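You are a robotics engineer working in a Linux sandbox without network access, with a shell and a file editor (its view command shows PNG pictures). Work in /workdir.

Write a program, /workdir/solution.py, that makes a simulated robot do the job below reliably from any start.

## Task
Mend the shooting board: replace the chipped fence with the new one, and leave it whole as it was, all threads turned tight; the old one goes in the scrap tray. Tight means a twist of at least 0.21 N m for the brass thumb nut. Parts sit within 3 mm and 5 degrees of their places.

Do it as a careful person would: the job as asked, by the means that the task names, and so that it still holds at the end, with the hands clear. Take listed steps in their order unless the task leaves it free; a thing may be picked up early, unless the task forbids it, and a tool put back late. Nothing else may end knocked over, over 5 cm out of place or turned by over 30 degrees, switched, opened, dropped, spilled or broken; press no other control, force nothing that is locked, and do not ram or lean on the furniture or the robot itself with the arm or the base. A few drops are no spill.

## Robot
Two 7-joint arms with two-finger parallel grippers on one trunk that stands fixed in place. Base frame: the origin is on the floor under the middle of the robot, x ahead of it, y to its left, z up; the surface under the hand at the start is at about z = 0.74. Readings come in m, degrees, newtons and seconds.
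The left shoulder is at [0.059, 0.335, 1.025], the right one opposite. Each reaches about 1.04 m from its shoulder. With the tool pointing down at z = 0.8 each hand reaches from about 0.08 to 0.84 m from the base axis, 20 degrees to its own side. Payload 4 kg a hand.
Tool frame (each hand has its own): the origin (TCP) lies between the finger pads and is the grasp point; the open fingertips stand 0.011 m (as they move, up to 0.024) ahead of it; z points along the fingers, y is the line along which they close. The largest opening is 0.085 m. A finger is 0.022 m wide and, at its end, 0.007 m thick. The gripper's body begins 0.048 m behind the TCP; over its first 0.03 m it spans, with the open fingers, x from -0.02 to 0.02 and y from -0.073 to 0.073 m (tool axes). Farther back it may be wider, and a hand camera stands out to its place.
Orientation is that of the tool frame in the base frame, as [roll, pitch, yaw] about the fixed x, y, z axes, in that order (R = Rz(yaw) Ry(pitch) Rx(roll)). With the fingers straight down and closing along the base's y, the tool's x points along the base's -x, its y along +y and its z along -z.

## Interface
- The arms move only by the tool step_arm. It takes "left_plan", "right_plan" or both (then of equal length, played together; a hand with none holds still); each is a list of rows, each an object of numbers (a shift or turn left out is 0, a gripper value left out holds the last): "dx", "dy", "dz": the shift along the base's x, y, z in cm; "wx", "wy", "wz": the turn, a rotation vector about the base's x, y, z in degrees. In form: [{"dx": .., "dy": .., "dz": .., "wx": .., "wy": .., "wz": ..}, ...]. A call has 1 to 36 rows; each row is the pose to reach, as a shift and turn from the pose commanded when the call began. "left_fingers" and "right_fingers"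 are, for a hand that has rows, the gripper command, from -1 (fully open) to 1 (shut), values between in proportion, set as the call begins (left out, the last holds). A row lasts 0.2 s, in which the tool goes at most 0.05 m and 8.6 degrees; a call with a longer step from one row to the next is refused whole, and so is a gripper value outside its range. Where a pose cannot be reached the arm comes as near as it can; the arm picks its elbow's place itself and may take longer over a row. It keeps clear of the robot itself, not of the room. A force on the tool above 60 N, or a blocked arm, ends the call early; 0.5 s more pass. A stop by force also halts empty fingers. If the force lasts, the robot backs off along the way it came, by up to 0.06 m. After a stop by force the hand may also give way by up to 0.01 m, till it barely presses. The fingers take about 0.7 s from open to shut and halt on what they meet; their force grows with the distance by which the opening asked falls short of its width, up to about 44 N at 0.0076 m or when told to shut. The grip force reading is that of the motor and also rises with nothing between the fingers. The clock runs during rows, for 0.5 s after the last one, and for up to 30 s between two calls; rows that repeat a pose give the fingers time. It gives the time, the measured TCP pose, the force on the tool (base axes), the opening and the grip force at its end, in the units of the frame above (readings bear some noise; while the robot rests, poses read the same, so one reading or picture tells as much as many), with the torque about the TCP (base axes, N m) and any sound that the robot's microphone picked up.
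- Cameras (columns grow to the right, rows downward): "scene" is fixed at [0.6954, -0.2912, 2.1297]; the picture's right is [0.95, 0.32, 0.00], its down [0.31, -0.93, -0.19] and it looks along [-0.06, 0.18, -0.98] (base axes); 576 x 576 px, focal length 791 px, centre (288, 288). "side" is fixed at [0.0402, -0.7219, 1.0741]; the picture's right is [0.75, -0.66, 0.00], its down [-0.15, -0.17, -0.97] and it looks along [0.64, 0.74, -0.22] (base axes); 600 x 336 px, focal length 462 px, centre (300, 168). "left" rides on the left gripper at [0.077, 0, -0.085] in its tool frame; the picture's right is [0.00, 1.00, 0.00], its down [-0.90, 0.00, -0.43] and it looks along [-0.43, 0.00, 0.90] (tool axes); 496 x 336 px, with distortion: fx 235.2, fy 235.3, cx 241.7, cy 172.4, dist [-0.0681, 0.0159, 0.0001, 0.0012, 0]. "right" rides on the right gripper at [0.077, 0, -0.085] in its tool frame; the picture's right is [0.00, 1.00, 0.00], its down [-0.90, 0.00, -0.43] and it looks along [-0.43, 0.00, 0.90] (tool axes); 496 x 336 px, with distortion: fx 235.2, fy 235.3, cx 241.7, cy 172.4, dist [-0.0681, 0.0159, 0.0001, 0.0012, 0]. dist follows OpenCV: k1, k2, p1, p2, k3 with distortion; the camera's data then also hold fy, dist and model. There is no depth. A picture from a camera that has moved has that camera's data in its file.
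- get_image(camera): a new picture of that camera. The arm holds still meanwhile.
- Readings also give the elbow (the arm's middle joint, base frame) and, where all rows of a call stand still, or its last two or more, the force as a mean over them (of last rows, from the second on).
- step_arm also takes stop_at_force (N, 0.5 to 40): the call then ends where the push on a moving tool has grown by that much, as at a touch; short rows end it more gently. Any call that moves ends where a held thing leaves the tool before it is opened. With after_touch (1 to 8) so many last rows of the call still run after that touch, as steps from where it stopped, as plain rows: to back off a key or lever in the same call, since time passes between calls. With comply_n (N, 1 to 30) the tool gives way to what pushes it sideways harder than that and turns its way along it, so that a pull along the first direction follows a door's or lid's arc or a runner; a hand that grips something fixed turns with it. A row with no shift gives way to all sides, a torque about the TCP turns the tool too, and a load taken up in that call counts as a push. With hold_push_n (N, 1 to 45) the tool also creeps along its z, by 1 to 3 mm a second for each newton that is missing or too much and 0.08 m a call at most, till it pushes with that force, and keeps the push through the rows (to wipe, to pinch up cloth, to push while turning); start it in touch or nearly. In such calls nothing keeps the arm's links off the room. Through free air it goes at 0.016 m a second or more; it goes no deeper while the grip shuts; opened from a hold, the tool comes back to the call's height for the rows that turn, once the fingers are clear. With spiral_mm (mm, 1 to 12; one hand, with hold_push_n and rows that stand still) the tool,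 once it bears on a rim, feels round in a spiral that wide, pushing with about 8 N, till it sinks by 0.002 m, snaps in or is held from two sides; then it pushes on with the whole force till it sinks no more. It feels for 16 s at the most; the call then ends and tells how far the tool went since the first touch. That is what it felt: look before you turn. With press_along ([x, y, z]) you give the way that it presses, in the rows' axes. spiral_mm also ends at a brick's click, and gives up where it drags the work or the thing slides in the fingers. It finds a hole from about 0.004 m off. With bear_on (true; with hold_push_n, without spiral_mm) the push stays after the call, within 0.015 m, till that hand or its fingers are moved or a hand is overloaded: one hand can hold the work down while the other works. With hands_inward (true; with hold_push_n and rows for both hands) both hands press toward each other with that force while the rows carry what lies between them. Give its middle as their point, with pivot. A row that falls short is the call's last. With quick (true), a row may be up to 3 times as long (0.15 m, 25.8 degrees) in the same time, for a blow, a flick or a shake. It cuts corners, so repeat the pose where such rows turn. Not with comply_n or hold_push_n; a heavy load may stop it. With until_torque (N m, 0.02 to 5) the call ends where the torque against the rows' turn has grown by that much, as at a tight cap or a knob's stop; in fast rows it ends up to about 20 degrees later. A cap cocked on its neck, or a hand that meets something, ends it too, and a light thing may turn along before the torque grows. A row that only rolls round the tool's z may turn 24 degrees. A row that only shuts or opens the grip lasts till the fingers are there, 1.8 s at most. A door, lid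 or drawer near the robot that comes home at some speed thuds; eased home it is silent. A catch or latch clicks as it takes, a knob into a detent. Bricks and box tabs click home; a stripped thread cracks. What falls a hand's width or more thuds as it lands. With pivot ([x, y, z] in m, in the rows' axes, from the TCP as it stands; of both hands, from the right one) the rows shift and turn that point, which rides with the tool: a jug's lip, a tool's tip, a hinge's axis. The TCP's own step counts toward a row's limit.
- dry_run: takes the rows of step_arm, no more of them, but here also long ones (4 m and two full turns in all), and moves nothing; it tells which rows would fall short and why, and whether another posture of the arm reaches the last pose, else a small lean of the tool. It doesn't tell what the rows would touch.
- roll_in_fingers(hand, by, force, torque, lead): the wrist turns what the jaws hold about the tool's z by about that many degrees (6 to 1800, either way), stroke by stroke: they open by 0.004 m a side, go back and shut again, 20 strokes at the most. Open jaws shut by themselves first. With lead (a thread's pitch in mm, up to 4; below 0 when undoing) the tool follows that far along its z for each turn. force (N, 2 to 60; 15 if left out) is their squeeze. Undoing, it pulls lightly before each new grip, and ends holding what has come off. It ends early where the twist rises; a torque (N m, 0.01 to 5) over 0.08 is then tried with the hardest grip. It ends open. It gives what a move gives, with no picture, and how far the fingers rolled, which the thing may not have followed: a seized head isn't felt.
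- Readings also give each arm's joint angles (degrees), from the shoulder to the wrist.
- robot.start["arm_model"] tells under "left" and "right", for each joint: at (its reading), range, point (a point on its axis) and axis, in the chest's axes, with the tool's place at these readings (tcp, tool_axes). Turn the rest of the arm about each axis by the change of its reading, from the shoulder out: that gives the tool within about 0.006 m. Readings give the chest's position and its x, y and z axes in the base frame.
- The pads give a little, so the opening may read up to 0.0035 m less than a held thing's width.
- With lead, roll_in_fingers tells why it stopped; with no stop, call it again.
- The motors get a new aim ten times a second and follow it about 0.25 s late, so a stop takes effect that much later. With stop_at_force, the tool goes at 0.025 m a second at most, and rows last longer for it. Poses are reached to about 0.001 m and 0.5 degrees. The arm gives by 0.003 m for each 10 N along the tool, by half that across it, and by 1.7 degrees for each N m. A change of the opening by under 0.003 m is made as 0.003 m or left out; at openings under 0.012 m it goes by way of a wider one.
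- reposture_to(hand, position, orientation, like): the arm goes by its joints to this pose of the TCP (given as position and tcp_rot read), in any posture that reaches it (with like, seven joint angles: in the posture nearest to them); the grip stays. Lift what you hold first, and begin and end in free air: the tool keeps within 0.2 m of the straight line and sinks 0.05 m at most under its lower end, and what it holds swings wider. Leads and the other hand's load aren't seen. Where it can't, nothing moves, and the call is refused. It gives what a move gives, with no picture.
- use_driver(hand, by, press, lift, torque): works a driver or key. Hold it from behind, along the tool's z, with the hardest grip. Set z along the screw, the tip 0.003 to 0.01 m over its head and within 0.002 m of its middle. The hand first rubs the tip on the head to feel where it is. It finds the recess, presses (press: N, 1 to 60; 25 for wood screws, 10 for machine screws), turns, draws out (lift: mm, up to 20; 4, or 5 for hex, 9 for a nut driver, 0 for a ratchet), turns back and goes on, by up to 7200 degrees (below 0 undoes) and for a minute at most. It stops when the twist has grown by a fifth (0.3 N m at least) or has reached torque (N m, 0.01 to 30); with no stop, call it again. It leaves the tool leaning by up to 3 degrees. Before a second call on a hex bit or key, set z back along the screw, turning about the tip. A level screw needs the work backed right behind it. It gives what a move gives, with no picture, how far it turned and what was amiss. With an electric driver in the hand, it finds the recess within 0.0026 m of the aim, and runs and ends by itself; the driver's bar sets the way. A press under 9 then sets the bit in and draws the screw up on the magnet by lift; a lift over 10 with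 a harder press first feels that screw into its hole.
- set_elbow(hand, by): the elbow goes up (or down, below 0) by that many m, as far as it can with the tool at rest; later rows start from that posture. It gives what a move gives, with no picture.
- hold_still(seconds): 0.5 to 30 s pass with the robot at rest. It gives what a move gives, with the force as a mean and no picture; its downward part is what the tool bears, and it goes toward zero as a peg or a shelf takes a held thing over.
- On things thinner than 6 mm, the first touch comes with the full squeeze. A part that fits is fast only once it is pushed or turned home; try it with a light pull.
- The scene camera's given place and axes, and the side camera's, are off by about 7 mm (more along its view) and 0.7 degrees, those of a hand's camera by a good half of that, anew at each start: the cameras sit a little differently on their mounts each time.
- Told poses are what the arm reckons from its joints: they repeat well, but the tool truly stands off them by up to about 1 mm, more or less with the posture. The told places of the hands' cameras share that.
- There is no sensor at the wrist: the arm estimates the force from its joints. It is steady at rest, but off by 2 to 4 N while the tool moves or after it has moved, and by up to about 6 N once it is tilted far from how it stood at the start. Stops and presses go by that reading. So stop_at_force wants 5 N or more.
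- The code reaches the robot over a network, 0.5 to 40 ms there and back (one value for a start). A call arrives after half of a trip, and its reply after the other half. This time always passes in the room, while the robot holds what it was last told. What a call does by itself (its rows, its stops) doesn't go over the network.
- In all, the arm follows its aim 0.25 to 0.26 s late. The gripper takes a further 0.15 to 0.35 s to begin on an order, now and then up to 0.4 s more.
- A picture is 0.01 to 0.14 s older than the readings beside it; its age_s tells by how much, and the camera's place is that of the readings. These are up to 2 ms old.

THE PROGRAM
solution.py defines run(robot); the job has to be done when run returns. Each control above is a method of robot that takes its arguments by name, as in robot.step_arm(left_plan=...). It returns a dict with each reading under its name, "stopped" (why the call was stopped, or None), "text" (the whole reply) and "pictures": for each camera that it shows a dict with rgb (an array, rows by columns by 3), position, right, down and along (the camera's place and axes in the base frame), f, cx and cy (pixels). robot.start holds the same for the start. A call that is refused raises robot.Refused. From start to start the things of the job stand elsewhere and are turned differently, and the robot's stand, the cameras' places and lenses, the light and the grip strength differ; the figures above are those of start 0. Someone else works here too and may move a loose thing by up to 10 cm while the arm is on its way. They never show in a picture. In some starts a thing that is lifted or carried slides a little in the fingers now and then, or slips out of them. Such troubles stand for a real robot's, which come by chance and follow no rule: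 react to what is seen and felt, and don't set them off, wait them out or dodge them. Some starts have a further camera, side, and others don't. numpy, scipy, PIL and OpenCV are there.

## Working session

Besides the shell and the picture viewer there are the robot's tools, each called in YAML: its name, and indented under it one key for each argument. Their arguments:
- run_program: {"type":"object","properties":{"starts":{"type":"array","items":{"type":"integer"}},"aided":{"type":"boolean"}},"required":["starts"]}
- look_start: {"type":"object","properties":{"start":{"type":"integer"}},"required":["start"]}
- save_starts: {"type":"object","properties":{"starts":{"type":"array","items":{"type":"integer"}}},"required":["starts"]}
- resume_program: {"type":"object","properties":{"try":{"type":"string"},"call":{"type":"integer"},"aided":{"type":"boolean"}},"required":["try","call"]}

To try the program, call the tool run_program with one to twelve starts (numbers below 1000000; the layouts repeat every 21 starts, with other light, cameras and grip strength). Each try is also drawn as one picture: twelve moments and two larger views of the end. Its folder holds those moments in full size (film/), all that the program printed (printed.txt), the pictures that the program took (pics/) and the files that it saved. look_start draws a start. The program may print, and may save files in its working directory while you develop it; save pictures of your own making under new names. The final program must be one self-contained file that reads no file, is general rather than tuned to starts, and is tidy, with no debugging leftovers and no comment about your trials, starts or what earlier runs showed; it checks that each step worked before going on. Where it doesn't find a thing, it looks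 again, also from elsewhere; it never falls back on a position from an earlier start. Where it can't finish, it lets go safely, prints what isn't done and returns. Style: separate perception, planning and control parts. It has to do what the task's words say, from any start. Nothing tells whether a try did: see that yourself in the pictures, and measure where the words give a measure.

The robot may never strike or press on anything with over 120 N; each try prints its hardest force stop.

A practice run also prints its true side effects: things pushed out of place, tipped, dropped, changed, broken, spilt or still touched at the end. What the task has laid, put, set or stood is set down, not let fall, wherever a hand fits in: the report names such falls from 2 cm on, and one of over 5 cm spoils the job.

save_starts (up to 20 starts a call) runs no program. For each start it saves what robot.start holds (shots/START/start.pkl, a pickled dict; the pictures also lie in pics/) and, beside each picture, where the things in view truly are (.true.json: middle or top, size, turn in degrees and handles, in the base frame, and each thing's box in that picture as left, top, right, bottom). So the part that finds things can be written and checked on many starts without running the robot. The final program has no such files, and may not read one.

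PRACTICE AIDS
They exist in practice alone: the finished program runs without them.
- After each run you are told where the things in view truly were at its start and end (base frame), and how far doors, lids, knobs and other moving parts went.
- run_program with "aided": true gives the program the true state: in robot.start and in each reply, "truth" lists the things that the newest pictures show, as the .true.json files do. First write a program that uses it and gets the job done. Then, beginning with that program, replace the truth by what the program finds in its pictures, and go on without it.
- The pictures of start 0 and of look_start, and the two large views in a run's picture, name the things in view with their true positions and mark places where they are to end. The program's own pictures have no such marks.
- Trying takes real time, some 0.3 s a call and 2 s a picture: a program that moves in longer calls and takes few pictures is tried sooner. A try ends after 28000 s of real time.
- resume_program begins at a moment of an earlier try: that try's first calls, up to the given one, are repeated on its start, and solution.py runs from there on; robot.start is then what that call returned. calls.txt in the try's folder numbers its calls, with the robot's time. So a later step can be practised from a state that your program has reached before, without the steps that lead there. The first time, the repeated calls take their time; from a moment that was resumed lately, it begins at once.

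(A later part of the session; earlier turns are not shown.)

View /workdir/out/m0.png

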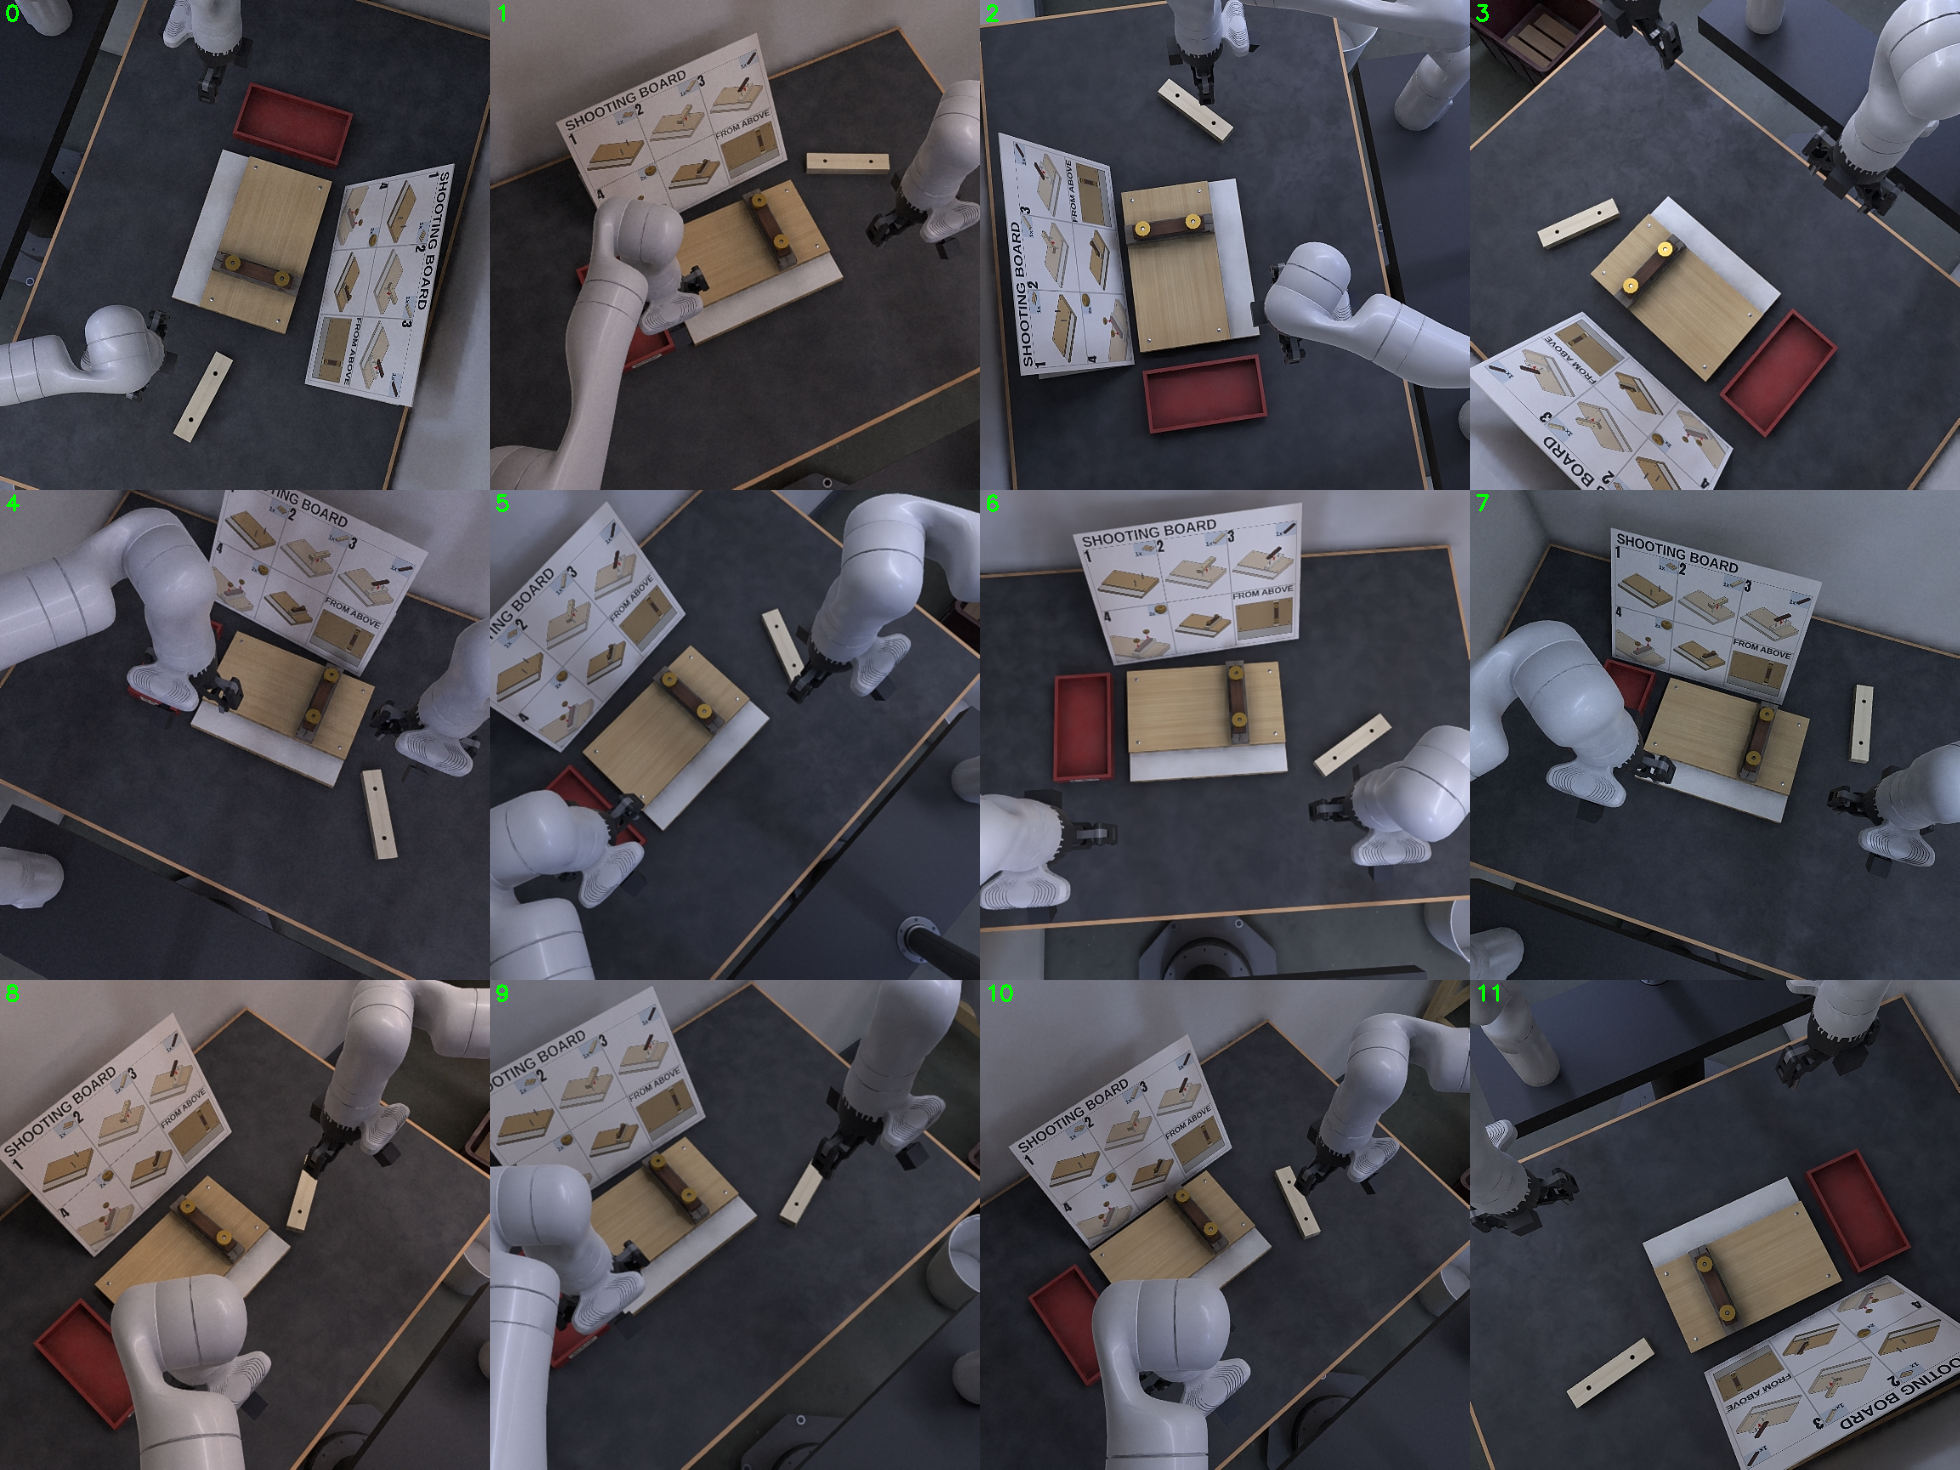

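View /workdir/out/m1.png

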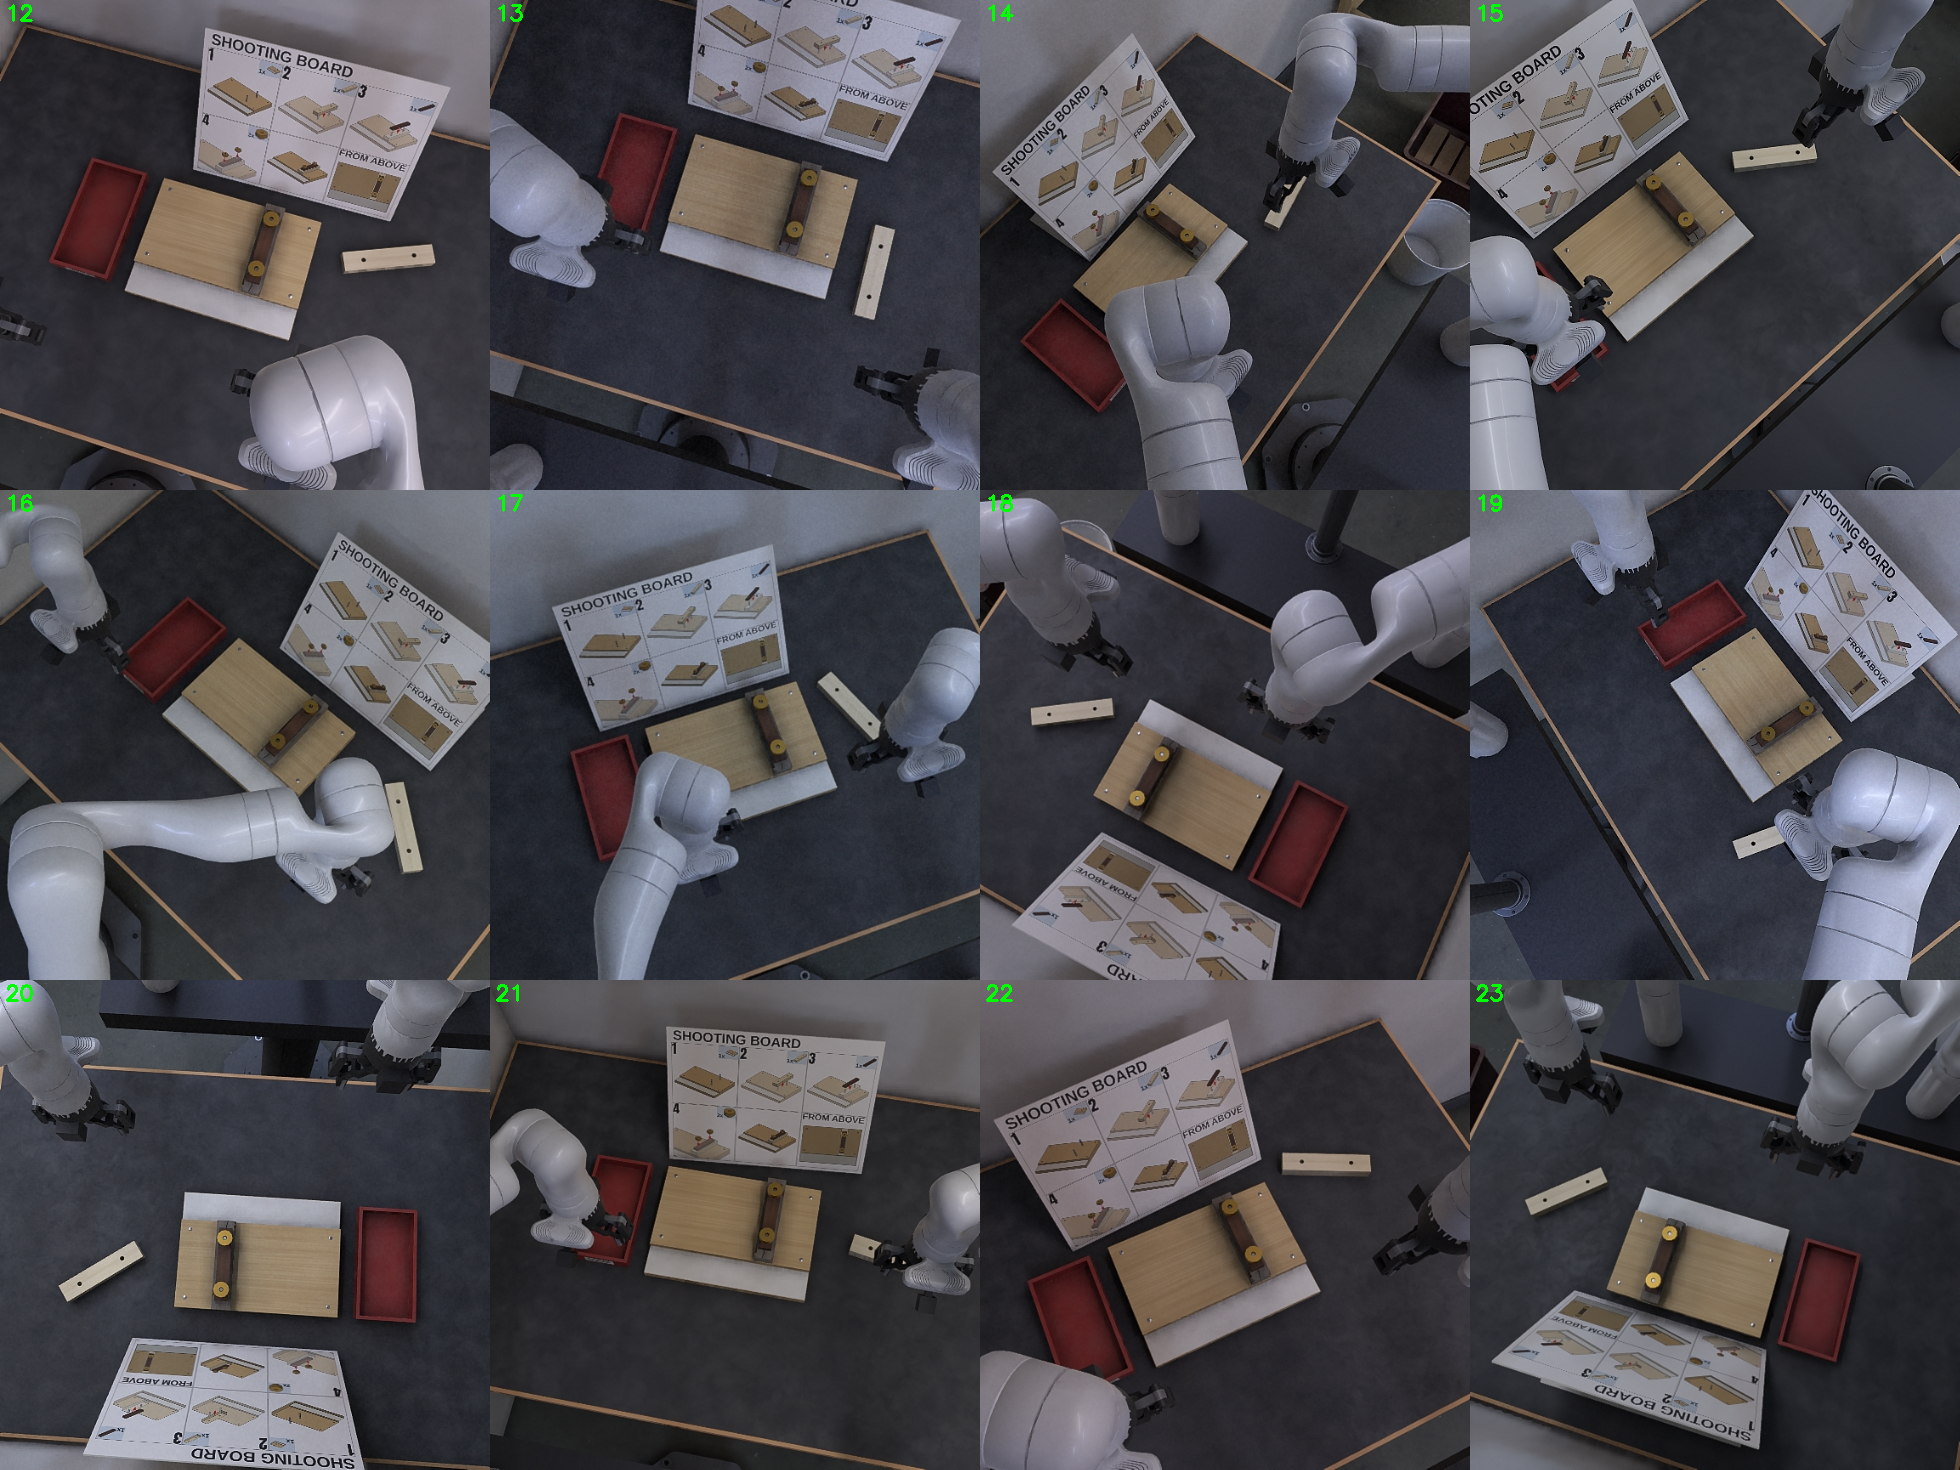

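```bash
cd /workdir; cat > dev/base.py <<'E'
import numpy as np, pickle, os, time
from scipy.spatial.transform import Rotation as Rot
DOWN = Rot.from_euler('xyz',[180,0,180],degrees=True)
def down(yaw=0,lean=0):
    return Rot.from_euler('z',yaw,degrees=True)*Rot.from_euler('y',-lean,degrees=True)*DOWN
class R:
    def __init__(s,robot):
        s.r=robot; s.last=robot.start; s.n=0
    def pos(s,h): return np.array(s.last[h+'_position'])
    def rot(s,h): return Rot.from_euler('xyz',s.last[h+'_tcp_rot'],degrees=True)
    def rows(s,h,p,R,step=0.04,astep=8,nmin=1):
        d=np.array(p)-s.pos(h); w=(R*s.rot(h).inv()).as_rotvec(degrees=True)
        n=max(nmin,int(np.ceil(np.linalg.norm(d)/step)),int(np.ceil(np.linalg.norm(w)/astep)))
        return [dict(dx=d[0]*100*k/n,dy=d[1]*100*k/n,dz=d[2]*100*k/n,wx=w[0]*k/n,wy=w[1]*k/n,wz=w[2]*k/n) for k in range(1,n+1)]
    def move(s,h,p,R=None,fingers=None,step=0.04,nmin=1,**kw):
        if R is None: R=s.rot(h)
        a={h+'_plan':s.rows(h,p,R,step,nmin=nmin)}
        if fingers is not None: a[h+'_fingers']=fingers
        s.last=s.r.step_arm(**a,**kw)
        s.show(h,'move',p)
        return s.last
    def show(s,h,tag,p=None):
        L=s.last
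        print(tag,h,None if p is None else np.round(p,4),'t',L['time'],'pos',L[h+'_position'],'rot',L[h+'_tcp_rot'],'F',L[h+'_force'],'T',L[h+'_ft_torque'],'open',L[h+'_opening'],L[h+'_gripper_force'],'q',L[h+'_joint angles'],'stopped',L['stopped'],'pics',list(L.get('pictures',{})))
    def pic(s,c,name=None):
        o=s.r.get_image(camera=c)
        s.n+=1
        pickle.dump(o,open(f'p{s.n:03d}_{name or c}.pkl','wb'))
        return o
E
cat dev/base.py > solution.py; cat >> solution.py <<'E'
def run(robot):
    r=R(robot)
    print(os.getcwd(), os.path.exists('/workdir/dev/base.py'))
    T=robot.start['truth']; print(T)
    things=T['things'] if isinstance(T,dict) else T
    bar=[t for t in things if t['name']=='clamping bar'][0]['centre']
    nf=[t for t in things if t['name']=='new fence'][0]['centre']
    x,y,_=bar
    for h in ['right','left']:
      for z in (0.82,0.86):
        o=robot.dry_run(**{h+'_plan':r.rows(h,[x+0.05,y,z],down(),step=1,astep=100)}); print(h,z,o['text'])
    r.move('left',[0.45,0.35,1.0],down())
    print(r.last['text'])
    r.move('right',[x-0.03,y,0.98],down(0,50)); o=r.pic('right'); print(o.keys(), o['text'])
    r.move('right',[x,y,0.92],down(0,0)); r.pic('right')
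    r.move('right',[x-0.05,y,0.86],down(0,0)); r.pic('right')
    r.move('right',[x,y,0.86],down(0,0)); r.pic('right')
    r.move('right',[x-0.05,y,0.90],down(0,0))
    r.move('right',[x-0.1,y,0.85],down(0,35)); r.pic('right')
    r.move('right',[x,y-0.05,0.90],down(90,0))
    r.move('right',[x,y-0.05,0.85],down(90,30)); r.pic('right')
    r.move('right',[x,y-0.05,0.92],down(0,0))
    r.move('right',[nf[0],nf[1],0.90],down(0,0)); r.pic('right')
    r.move('right',[nf[0],nf[1],0.81],down(0,0)); r.pic('right')
    r.move('right',[nf[0],nf[1],0.95],down(0,0)); r.pic('scene')
E
```

```text
(no output)
```

run_program:
  starts: [3]
  aided: true

```text
start 3: the program ran to its end; ended at 24 s after 26 calls; force stops 0; side effects: none; picture: runs/003_start3/film.png
truly, at the start (base frame, m): new fence middle [0.747, -0.285, 0.752], turned -112.0 degrees; clamping bar middle [0.72, -0.085, 0.803], turned -90.0 degrees; brass thumb nut middle [0.67, -0.085, 0.818], turned -90.0 degrees; brass thumb nut middle [0.77, -0.085, 0.818], turned -90.0 degrees; chipped fence middle [0.72, -0.085, 0.784], turned -90.0 degrees; scrap tray top [0.695, 0.247, 0.746], turned -90.0 degrees; shooting board middle [0.69, -0.015, 0.781], turned -90.0 degrees; scrap tray middle [0.695, 0.247, 0.756], turned -90.0 degrees
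truly, at the end (base frame, m): new fence middle [0.747, -0.285, 0.752], turned -112.0 degrees; clamping bar middle [0.72, -0.085, 0.803], turned -90.0 degrees; brass thumb nut middle [0.67, -0.085, 0.818], turned -90.0 degrees; brass thumb nut middle [0.77, -0.085, 0.818], turned -90.0 degrees; chipped fence middle [0.72, -0.085, 0.784], turned -90.0 degrees; scrap tray top [0.695, 0.247, 0.746], turned -90.0 degrees; shooting board middle [0.69, -0.015, 0.781], turned -90.0 degrees; scrap tray middle [0.695, 0.247, 0.756], turned -90.0 degrees; shooting board leaflet middle [0.971, 0.07, 0.873], turned -89.0 degrees
'stopped', 'text', 'taken', 'truth', 'pictures']) taken
move right [ 0.72  -0.085  0.92 ] t 6.9 pos [0.7198, -0.0846, 0.9206] rot [179.9, 0.0, -180.0] F [-0.5, 2.0, -0.7] T [-0.32, 0.04, 0.01] open 0.0851 0.1 q [18.2, 72.7, -52.7, 7.0, 51.1, 102.9, 156.1] stopped None pics []
move right [ 0.67  -0.085  0.86 ] t 8.5 pos [0.6698, -0.0856, 0.8599] rot [-179.9, 0.1, 179.9] F [0.3, 1.9, -1.0] T [-0.27, 0.09, -0.1] open 0.0851 0.0 q [5.8, 66.1, -54.4, 47.0, 48.6, 83.5, 137.4] stopped None pics []
move right [ 0.72  -0.085  0.86 ] t 9.6 pos [0.7202, -0.084, 0.8596] rot [-180.0, 0.0, -179.5] F [-0.1, 1.2, -1.1] T [-0.29, -0.03, -0.01] open 0.0851 0.1 q [12.8, 73.1, -52.3, 23.1, 49.3, 92.2, 149.7] stopped None pics []
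move right [ 0.67  -0.085  0.9  ] t 11.3 pos [0.6706, -0.0848, 0.9004] rot [-179.9, 0.0, 179.9] F [-1.0, 0.5, -0.3] T [0.01, -0.31, 0.04] open 0.0851 0.0 q [6.8, 64.5, -56.3, 42.3, 48.7, 89.0, 139.1] stopped None pics []
move right [ 0.62  -0.085  0.85 ] t 13.2 pos [0.6201, -0.0857, 0.8502] rot [-179.9, 35.0, 179.8] F [1.9, 1.8, -1.6] T [-0.19, 0.1, -0.1] open 0.0851 0.1 q [13.3, 43.0, -29.6, 102.9, 86.1, 36.7, 75.9] stopped None pics []
move right [ 0.72  -0.135  0.9  ] t 15.9 pos [0.6806, -0.1149, 0.8802] rot [-173.1, 13.6, -124.2] F [0.5, 0.5, -1.0] T [0.1, 0.23, -0.1] open 0.0851 0.0 q [-11.9, 72.8, -87.4, 70.8, 80.8, 80.1, 175.5] stopped None pics []
move right [ 0.72  -0.135  0.85 ] t 16.8 pos [0.6811, -0.1155, 0.8791] rot [-173.2, 13.7, -123.6] F [0.3, 2.3, -1.1] T [-0.28, -0.05, -0.14] open 0.0851 0.0 q [-11.3, 79.8, -99.3, 70.7, 91.2, 89.0, 175.4] stopped None pics []
move right [ 0.72  -0.135  0.92 ] t 18.9 pos [0.7196, -0.1353, 0.9207] rot [179.8, -0.1, 179.7] F [-0.1, -0.2, -0.5] T [-0.1, 0.04, 0.13] open 0.0851 0.0 q [6.7, 74.5, -91.7, 23.8, 84.9, 104.8, 148.3] stopped None pics []
move right [ 0.747 -0.285  0.9  ] t 21.1 pos [0.7467, -0.286, 0.8991] rot [-179.7, 0.4, -179.9] F [0.7, -0.7, -1.2] T [0.05, 0.1, -0.12] open 0.0851 0.1 q [-7.9, 76.2, -92.3, 28.7, 85.7, 102.8, 158.5] stopped None pics []
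move right [ 0.747 -0.285  0.81 ] t 22.3 pos [0.7477, -0.2841, 0.8105] rot [179.9, 0.1, -179.9] F [0.0, -0.4, 0.3] T [-0.15, 0.12, -0.07] open 0.0851 0.0 q [-11.1, 83.4, -91.8, 36.9, 87.5, 96.2, 154.1] stopped None pics []
move right [ 0.747 -0.285  0.95 ] t 23.6 pos [0.7465, -0.2849, 0.9501] rot [179.9, -0.3, -179.8] F [0.0, 1.6, -0.8] T [-0.37, 0.12, -0.06] open 0.0851 0.1 q [-1.8, 72.1, -90.3, 14.2, 85.6, 107.6, 167.0] stopped None pics []
```

```bash
cd /workdir; ls -R runs | head -80; head -c 6000 runs/003_start3/printed.txt; cat runs/003_start3/calls.txt | cut -c1-200
```

```text
runs:
003_start3

runs/003_start3:
calls.txt
film
film.png
p001_right.pkl
p002_right.pkl
p003_right.pkl
p004_right.pkl
p005_right.pkl
p006_right.pkl
p007_right.pkl
p008_right.pkl
p009_scene.pkl
pics
printed.txt
solution.py

runs/003_start3/film:
00_0s.png
01_0s.png
02_7s.png
03_7s.png
04_13s.png
05_13s.png
06_19s.png
07_19s.png
08_24s.png
09_24s.png
10_24s.png
11_24s.png

runs/003_start3/pics:
000_left.json
000_left.png
000_right.json
000_right.png
000_scene.json
000_scene.png
000_side.json
000_side.png
007_right.json
007_right.png
010_right.json
010_right.png
012_right.json
012_right.png
014_right.json
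014_right.png
018_right.json
018_right.png
021_right.json
021_right.png
025_right.json
025_right.png
027_right.json
027_right.png
029_scene.json
029_scene.png
/workdir/runs/003_start3 True
[{'name': 'new fence', 'centre': [0.747, -0.285, 0.752], 'size': [0.038, 0.178, 0.024], 'yaw': -112.0, 'tilt': 0, 'foot_top_z': [0.74, 0.764]}, {'name': 'clamping bar', 'centre': [0.72, -0.085, 0.803], 'size': [0.026, 0.144, 0.014], 'yaw': -90.0, 'tilt': 0, 'foot_top_z': [0.796, 0.81]}, {'name': 'brass thumb nut', 'centre': [0.67, -0.085, 0.818], 'size': [0.03, 0.03, 0.017], 'yaw': -90.0, 'tilt': 0, 'foot_top_z': [0.81, 0.827]}, {'name': 'brass thumb nut', 'centre': [0.77, -0.085, 0.818], 'size': [0.03, 0.03, 0.017], 'yaw': -90.0, 'tilt': 0, 'foot_top_z': [0.81, 0.827]}, {'name': 'chipped fence', 'centre': [0.72, -0.085, 0.784], 'size': [0.038, 0.178, 0.024], 'yaw': -90.0, 'tilt': 0, 'foot_top_z': [0.772, 0.796]}, {'name': 'scrap tray', 'top': [0.695, 0.247, 0.746], 'size': [0.106, 0.216], 'yaw': -90.0}, {'name': 'shooting board', 'centre': [0.69, -0.015, 0.781], 'size': [0.33, 0.24, 0.082], 'yaw': -90.0, 'tilt': 0, 'foot_top_z': [0.74, 0.822]}, {'name': 'scrap tray', 'centre': [0.695, 0.247, 0.756], 'size': [0.12, 0.23, 0.032], 'yaw': -90.0, 'tilt': 0, 'foot_top_z': [0.74, 0.772]}]
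right 0.82 right hand would fall short: row 1 (row 1: joint 4 at its end (1 is at the shoulder); short by 0.03 m and 0.0 degrees; no clear posture reaches the last pose from here; it does with the tool turned by [0.0, -15.0, 0.0] degrees about the base axes)
right 0.86 right hand would fall short: row 1 (row 1: joint 4 at its end (1 is at the shoulder); short by 0.037 m and 0.0 degrees; no clear posture reaches the last pose from here; it does with the tool turned by [21.0, -21.0, 0.0] degrees about the base axes)
left 0.82 left hand would fall short: row 1 (row 1: joint 4 at its end (1 is at the shoulder); short by 0.126 m and 0.0 degrees; no clear posture reaches the last pose from here; it does with the tool turned by [-21.0, -21.0, 0.0] degrees about the base axes)
left 0.86 left hand would fall short: row 1 (row 1: joint 4 at its end (1 is at the shoulder); short by 0.133 m and 0.0 degrees; no clear posture reaches the last pose from here; it does with the tool turned by [-21.0, -21.0, 0.0] degrees about the base axes)
move left [0.45 0.35 1.  ] t 2.1 pos [0.4498, 0.35, 1.0] rot [-179.9, 0.0, 179.9] F [1.1, -0.4, -1.1] T [-0.01, 0.16, 0.14] open 0.0851 0.0 q [-23.6, 15.9, -26.2, 98.6, 7.4, 67.2, 175.5] stopped None pics []
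time: 2.1
left_position: [0.4498, 0.35, 1.0]
left_tcp_rot: [-179.9, 0.0, 179.9]
left_force: [1.1, -0.4, -1.1]
left_ft_torque: [-0.01, 0.16, 0.14]
left_opening: 0.0851
left_gripper_force: 0.0
left_joint angles: [-23.6, 15.9, -26.2, 98.6, 7.4, 67.2, 175.5]
left_elbow: [0.1609, 0.381, 1.43]
right_position: [0.4655, -0.2808, 1.0772]
right_tcp_rot: [-180.0, 0.1, 179.9]
right_force: [1.1, 0.0, -0.4]
right_ft_torque: [-0.02, 0.18, 0.01]
right_opening: 0.0851
right_gripper_force: 0.1
right_joint angles: [-39.9, 31.7, -78.8, 83.7, 31.0, 89.4, 142.6]
right_elbow: [0.2191, -0.476, 1.3861]
left joints allow a turn about the tool's z of: [0.0, -360.0]
chest position: [-0.0001, 0.0, 1.0249]
chest axes: [[1.0, 0.0, 0.0], [0.0, 1.0, 0.0], [0.0, 0.0, 1.0]]
move right [ 0.69  -0.085  0.98 ] t 4.4 pos [0.6899, -0.0853, 0.9792] rot [179.7, 49.8, 179.7] F [1.4, 0.8, -2.7] T [-0.11, -0.35, -0.07] open 0.0851 0.1 q [8.2, 37.6, -36.8, 97.1, 93.4, 43.0, 77.4] stopped None pics []
dict_keys(['stopped', 'text', 'taken', 'truth', 'pictures']) taken
move right [ 0.72  -0.085  0.92 ] t 6.9 pos [0.7198, -0.0846, 0.9206] rot [179.9, 0.0, -180.0] F [-0.5, 2.0, -0.7] T [-0.32, 0.04, 0.01] open 0.0851 0.1 q [18.2, 72.7, -52.7, 7.0, 51.1, 102.9, 156.1] stopped None pics []
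move right [ 0.67  -0.085  0.86 ] t 8.5 pos [0.6698, -0.0856, 0.8599] rot [-179.9, 0.1, 179.9] F [0.3, 1.9, -1.0] T [-0.27, 0.09, -0.1] open 0.0851 0.0 q [5.8, 66.1, -54.4, 47.0, 48.6, 83.5, 137.4] stopped None pics []
move right [ 0.72  -0.085  0.86 ] t 9.6 pos [0.7202, -0.084, 0.8596] rot [-180.0, 0.0, -179.5] F [-0.1, 1.2, -1.1] T [-0.29, -0.03, -0.01] open 0.0851 0.1 q [12.8, 73.1, -52.3, 23.1, 49.3, 92.2, 149.7] stopped None pics []
move right [ 0.67  -0.085  0.9  ] t 11.3 pos [0.6706, -0.0848, 0.9004] rot [-179.9, 0.0, 179.9] F [-1.0, 0.5, -0.3] T [0.01, -0.31, 0.04] open 0.0851 0.0 q [6.8, 64.5, -56.3, 42.3, 48.7, 89.0, 139.1] stopped None pics []
move right [ 0.62  -0.085  0.85 ] t 13.2 pos [0.6201, -0.0857, 0.8502] rot [-179.9, 35.0, 179.8] F [1.9, 1.8, -1.6] T [-0.19, 0.1, -0.1] open 0.0851 0.1 q [13.3, 43.0, -29.6, 102.9, 86.1, 36.7, 75.9] stopped None pics []
move right [ 0.72  -0.135  0.9  ] t 15.9 pos [0.6806, -0.1149, 0.8802] rot [-173.1, 13.6, -124.2] F [0.5, 0.5, -1.0] T [0.1, 0.23, -0.1] open 0.0851 0.0 q [-11.9, 72.8, -87.4, 70.8, 80.8, 80.1, 175.5] stopped None pics []
move right [ 0.72  -0.135  0.85 ] t 16.8 pos [0.6811, -0.1155, 0.8791] rot [-173.2, 13.7, -123.6] F [0.3, 2.3, -1.1] T [-0.28, -0.05, -0.14] open 0.0851 0.0 q [-11.3, 79.8, -99.3, 70.7, 91.2, 89.0, 175.4] stopped None pics []
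move right [ 0.72  -0.135  0.92 ] t 18.9 pos [0.7196, -0.1353, 0.9207] rot [179.8, -0.1, 179.7] F [-0.1, -0.2, -0.5] T [-0.1, 0.04, 0.13] open 0.0851 0.0 q [6.7, 74.5, -91.7, 23.8, 84.9, 104.8, 148.3] stopped None pics []
move right [ 0.747 -0.285  0.9  ] t 21.1 pos [0.7467, -0.286, 0.8991] rot [-179.7, 0.4, -179.9] F [0.7, -0.7, -1.2] T [0.05, 0.1, -0.12] open 0.0851 0.1 q [-7.9, 76.2, -92.3, 28.7, 85.7, 102.8, 158.5] stopped None pics []
move right [ 0.747 -0.285  0.81 ] t 22.3 pos [0.7477, -0.2841, 0.8105] rot [179.9, 0.1, -179.9] F [0.0, -0.4, 0.3] T [-0.15, 0.12, -0.07] open 0.0851 0.0 q [-11.1, 83.4, -91.8, 36.9, 87.5, 96.2, 154.1] stopped None pics []
move right [ 0.747 -0.285  0.95 ] t 23.6 pos [0.7465, -0.2849, 0.9501] rot [179.9, -0.3, -179.8] F [0.0, 1.6, -0.8] T [-0.37, 0.12, -0.06] open 0.0851 0.1 q [-1.8, 72.1, -90.3, 14.2, 85.6, 107.6, 167.0] stopped None pics []
1 0.0 s dry_run
2 0.1 s dry_run
3 0.1 s dry_run
4 0.1 s dry_run
5 2.1 s step_arm
6 4.4 s step_arm
7 4.4 s get_image
8 6.9 s step_arm
9 6.9 s get_image
10 8.5 s step_arm
11 8.5 s get_image
12 9.6 s step_arm
13 9.6 s get_image
14 11.3 s step_arm
15 13.2 s step_arm
16 13.2 s get_image
17 15.9 s step_arm
18 16.8 s step_arm
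19 16.8 s get_image
20 18.9 s step_arm
21 21.1 s step_arm
22 21.1 s get_image
23 22.3 s step_arm
24 22.3 s get_image
25 23.6 s step_arm
26 23.6 s get_image
```

```bash
cd /workdir; cat > dev/tile.py <<'E'
import sys,cv2,numpy as np,os
# tile.py out cols scale files...
out,cols,sc=sys.argv[1],int(sys.argv[2]),float(sys.argv[3])
ims=[]
for f in sys.argv[4:]:
    im=cv2.imread(f); im=cv2.resize(im,None,fx=sc,fy=sc,interpolation=cv2.INTER_CUBIC)
    cv2.putText(im,'/'.join(f.split('/')[-3:]).replace('/pics',''),(5,16),0,0.5,(0,255,0),1); ims.append(im)
H=max(i.shape[0] for i in ims);W=max(i.shape[1] for i in ims)
rows=(len(ims)+cols-1)//cols
M=np.zeros((rows*H,cols*W,3),np.uint8)
for k,i in enumerate(ims): M[k//cols*H:k//cols*H+i.shape[0],k%cols*W:k%cols*W+i.shape[1]]=i
cv2.imwrite(out,M)
E
cd runs/003_start3/pics; python3 /workdir/dev/tile.py /workdir/out/a.png 2 2 007_right.png 010_right.png 012_right.png 014_right.png; python3 /workdir/dev/tile.py /workdir/out/b.png 2 2 018_right.png 021_right.png 025_right.png 027_right.png
```

```text
(no output)
```

View /workdir/out/a.png

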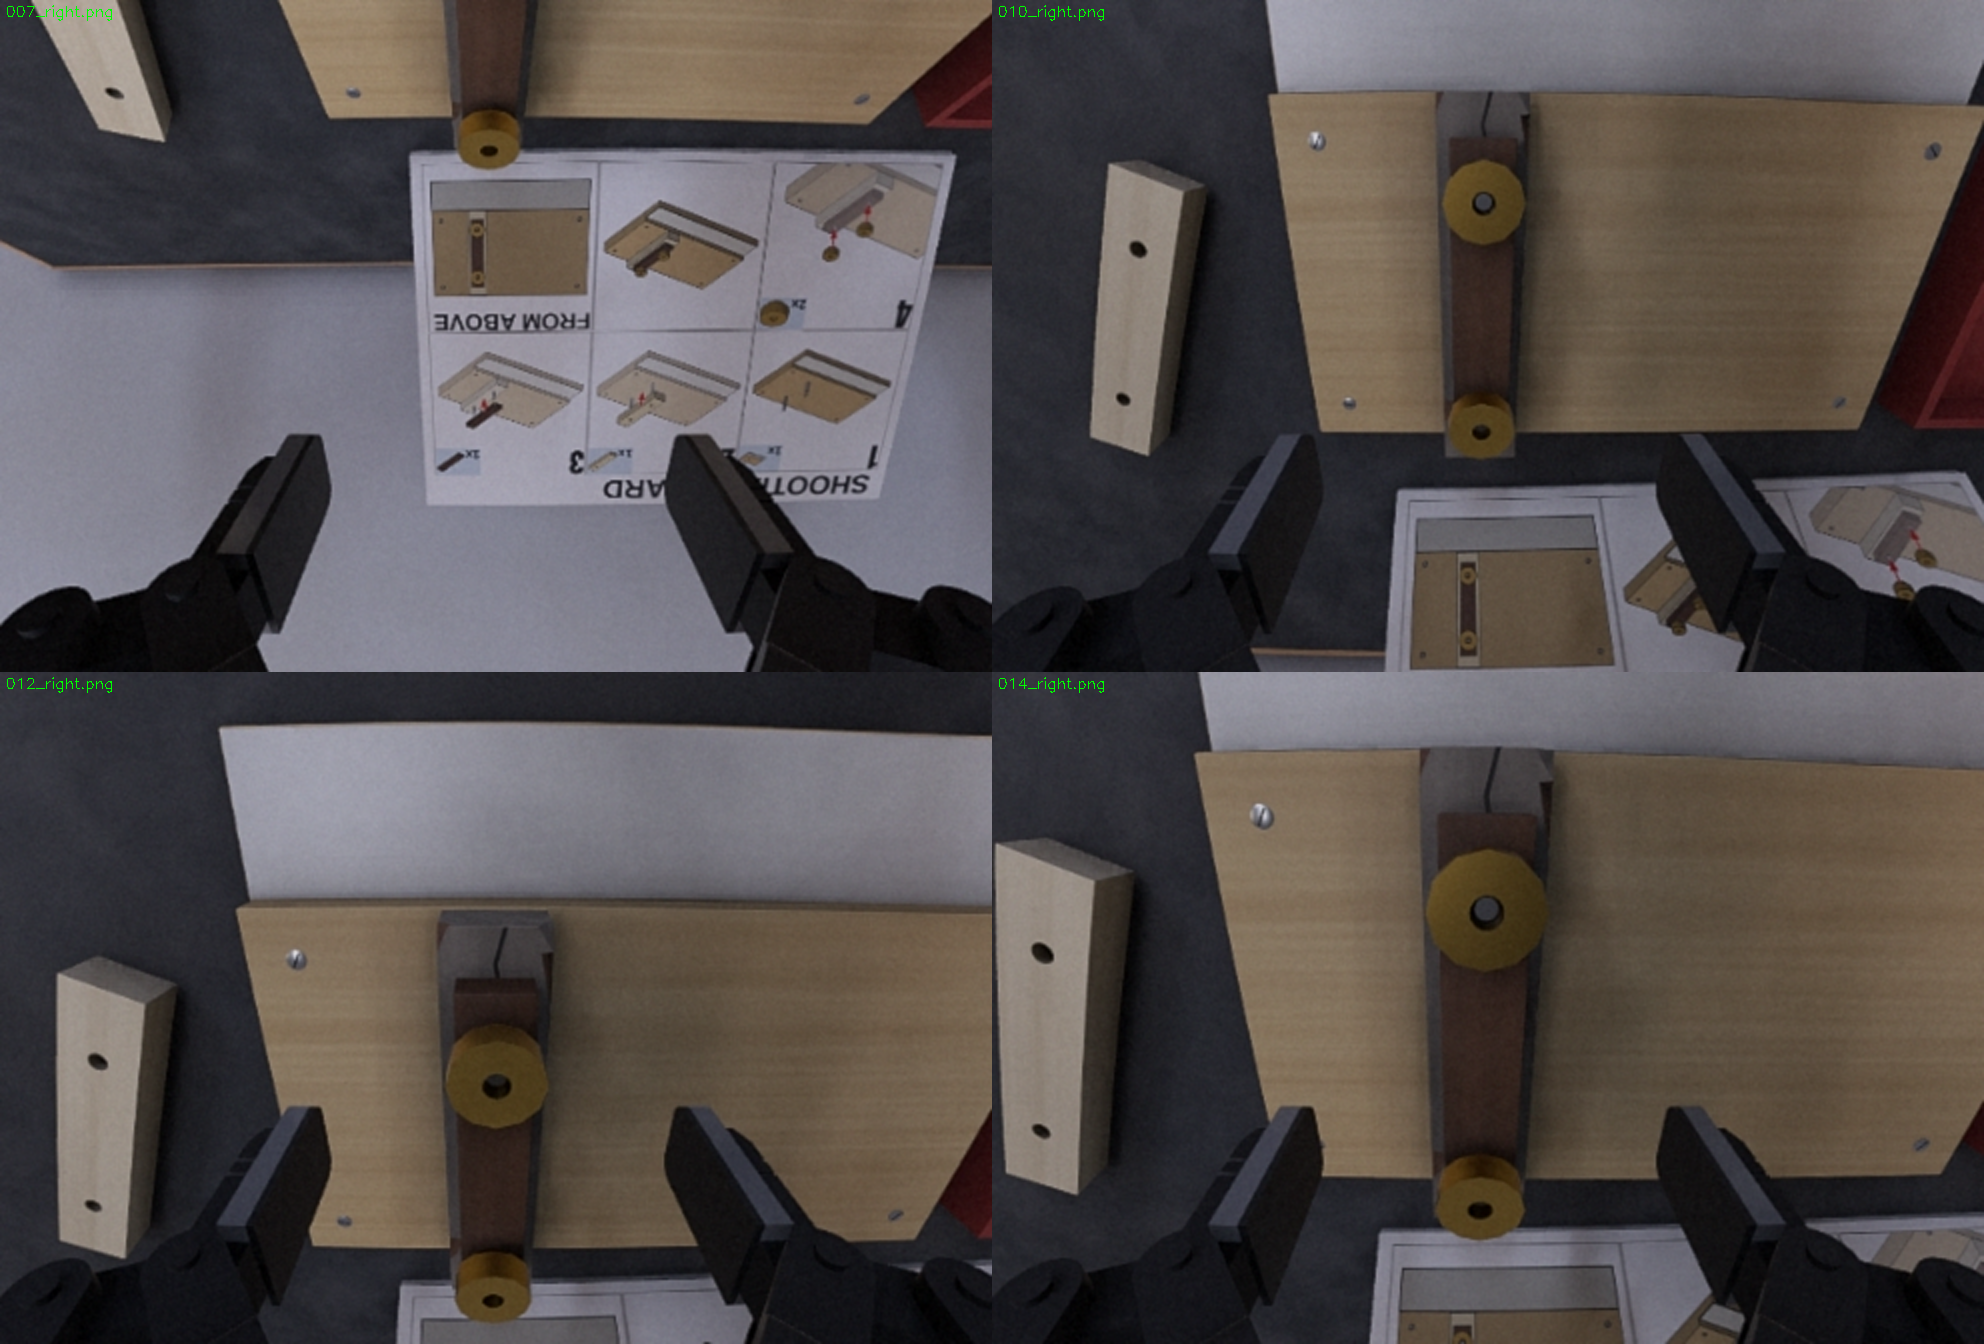

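View /workdir/out/b.png

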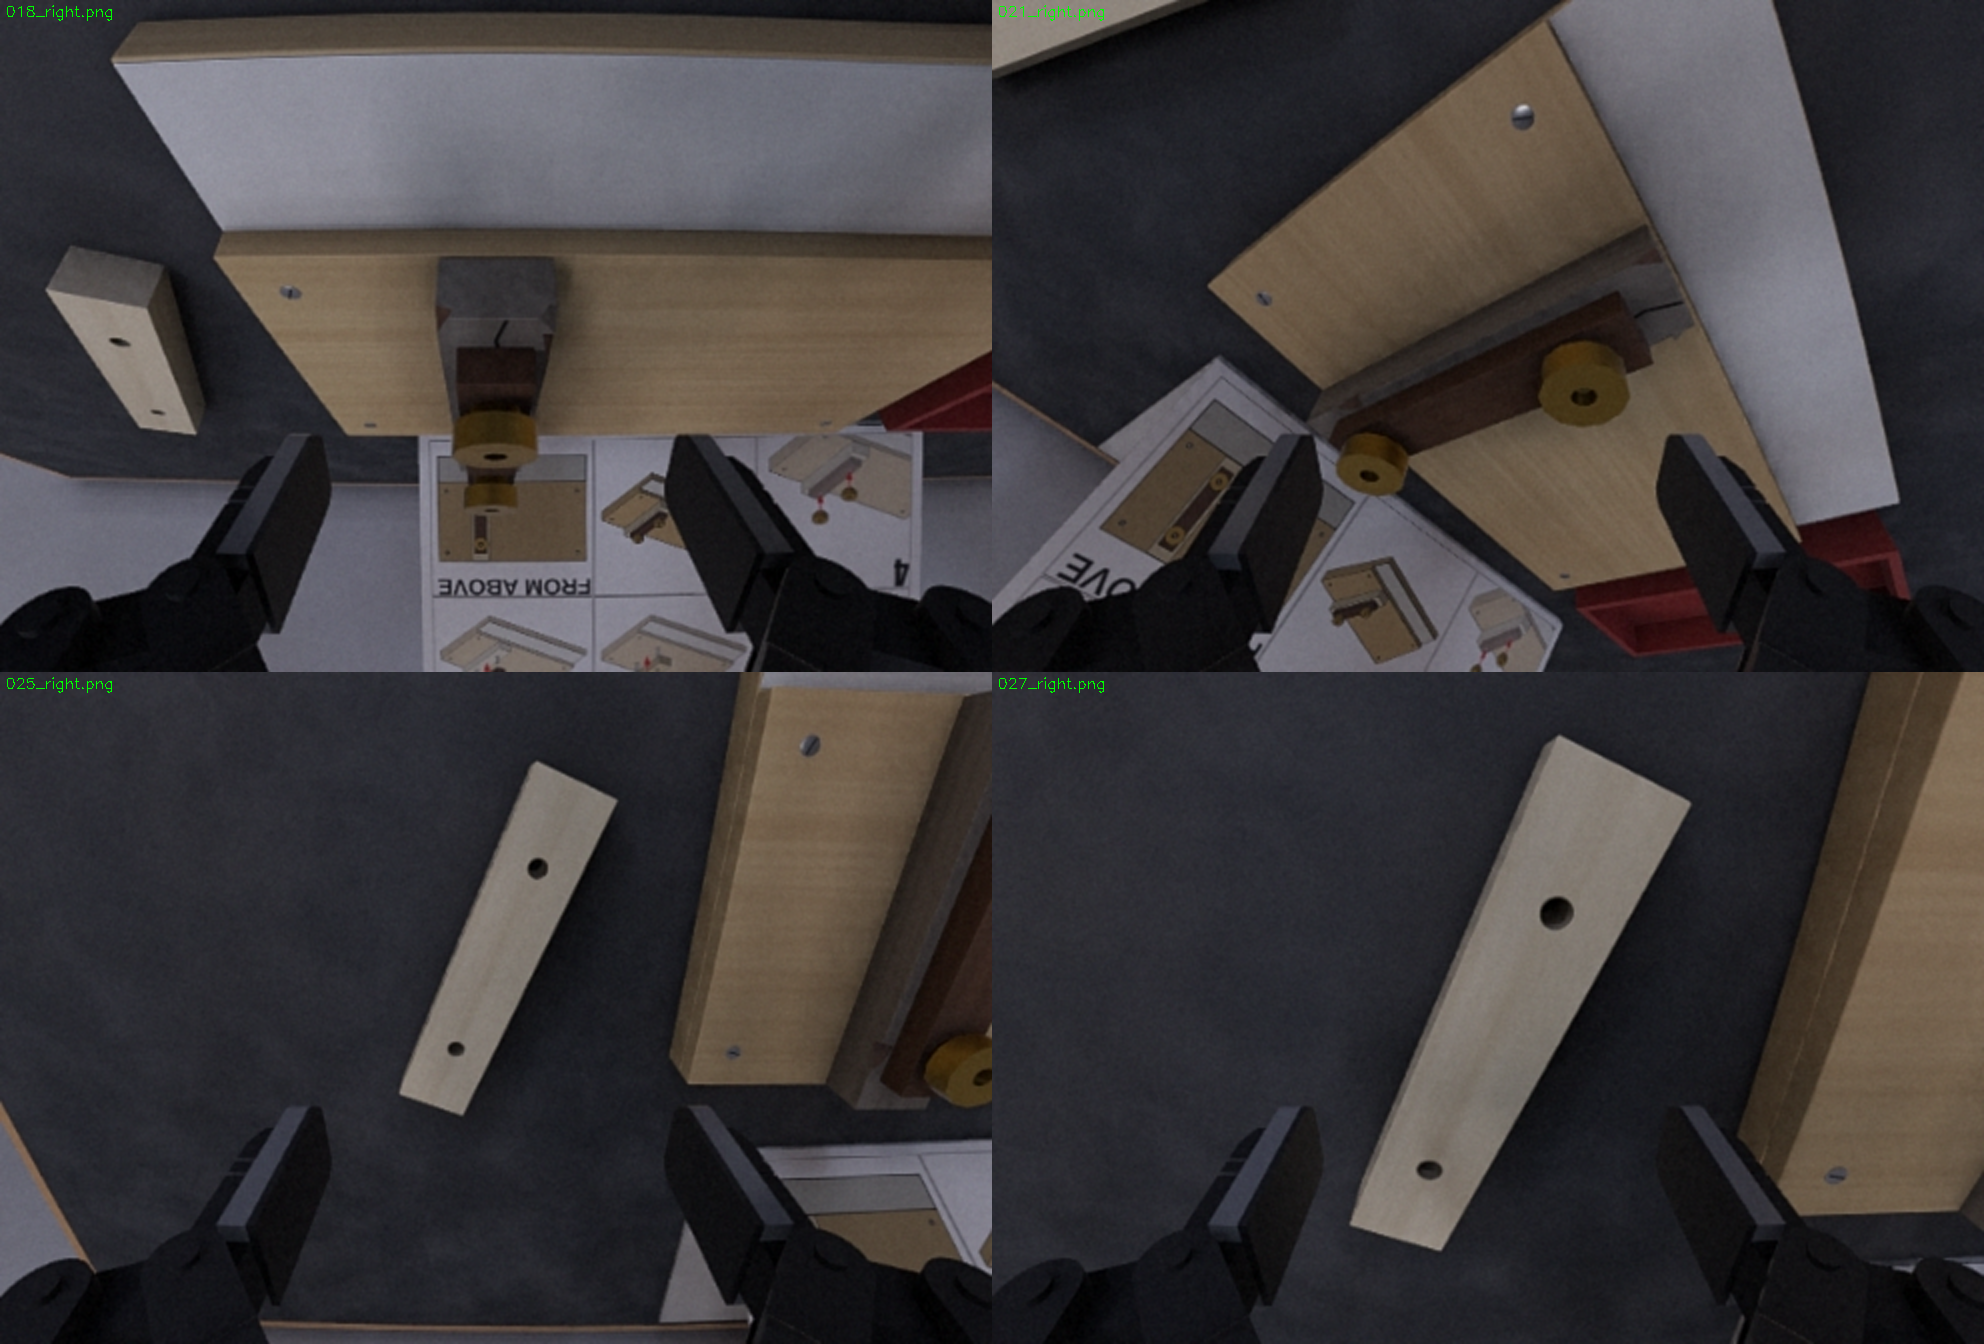

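```bash
cd /workdir; cat dev/base.py > solution.py; cat >> solution.py <<'E'
def run(robot):
    r=R(robot)
    things=robot.start['truth']
    bar=[t for t in things if t['name']=='clamping bar'][0]['centre']
    x,y,_=bar
    r.move('left',[0.45,0.30,1.0],down())
    n=[x-0.05,y]
    r.move('right',n+[0.88],down(-20,0),fingers=-0.1)
    for i in range(4): r.move('right',n+[0.88],down(-20,0))
    r.pic('right')
    r.move('right',n+[0.837],down(-20,0),step=0.01)
    for i in range(2): r.move('right',n+[0.837],down(-20,0))
    r.pic('right')
    for i in range(6):
        r.last=robot.roll_in_fingers(hand='right',by=-720,lead=-1.0,force=25)
        print(r.last['text']); print({k:v for k,v in r.last.items() if not k.startswith('left') and k not in('text',)})
        o=r.pic('right'); print([t for t in o['truth'] if 'nut' in t['name']])
        if r.last['right_opening']<0.031: break
    p=r.pos('right')
    r.move('right',p+[0,0,0.03],step=0.005)
    o=r.pic('right'); print([t for t in o['truth'] if 'nut' in t['name']])
    r.pic('side')
E
```

```text
(no output)
```

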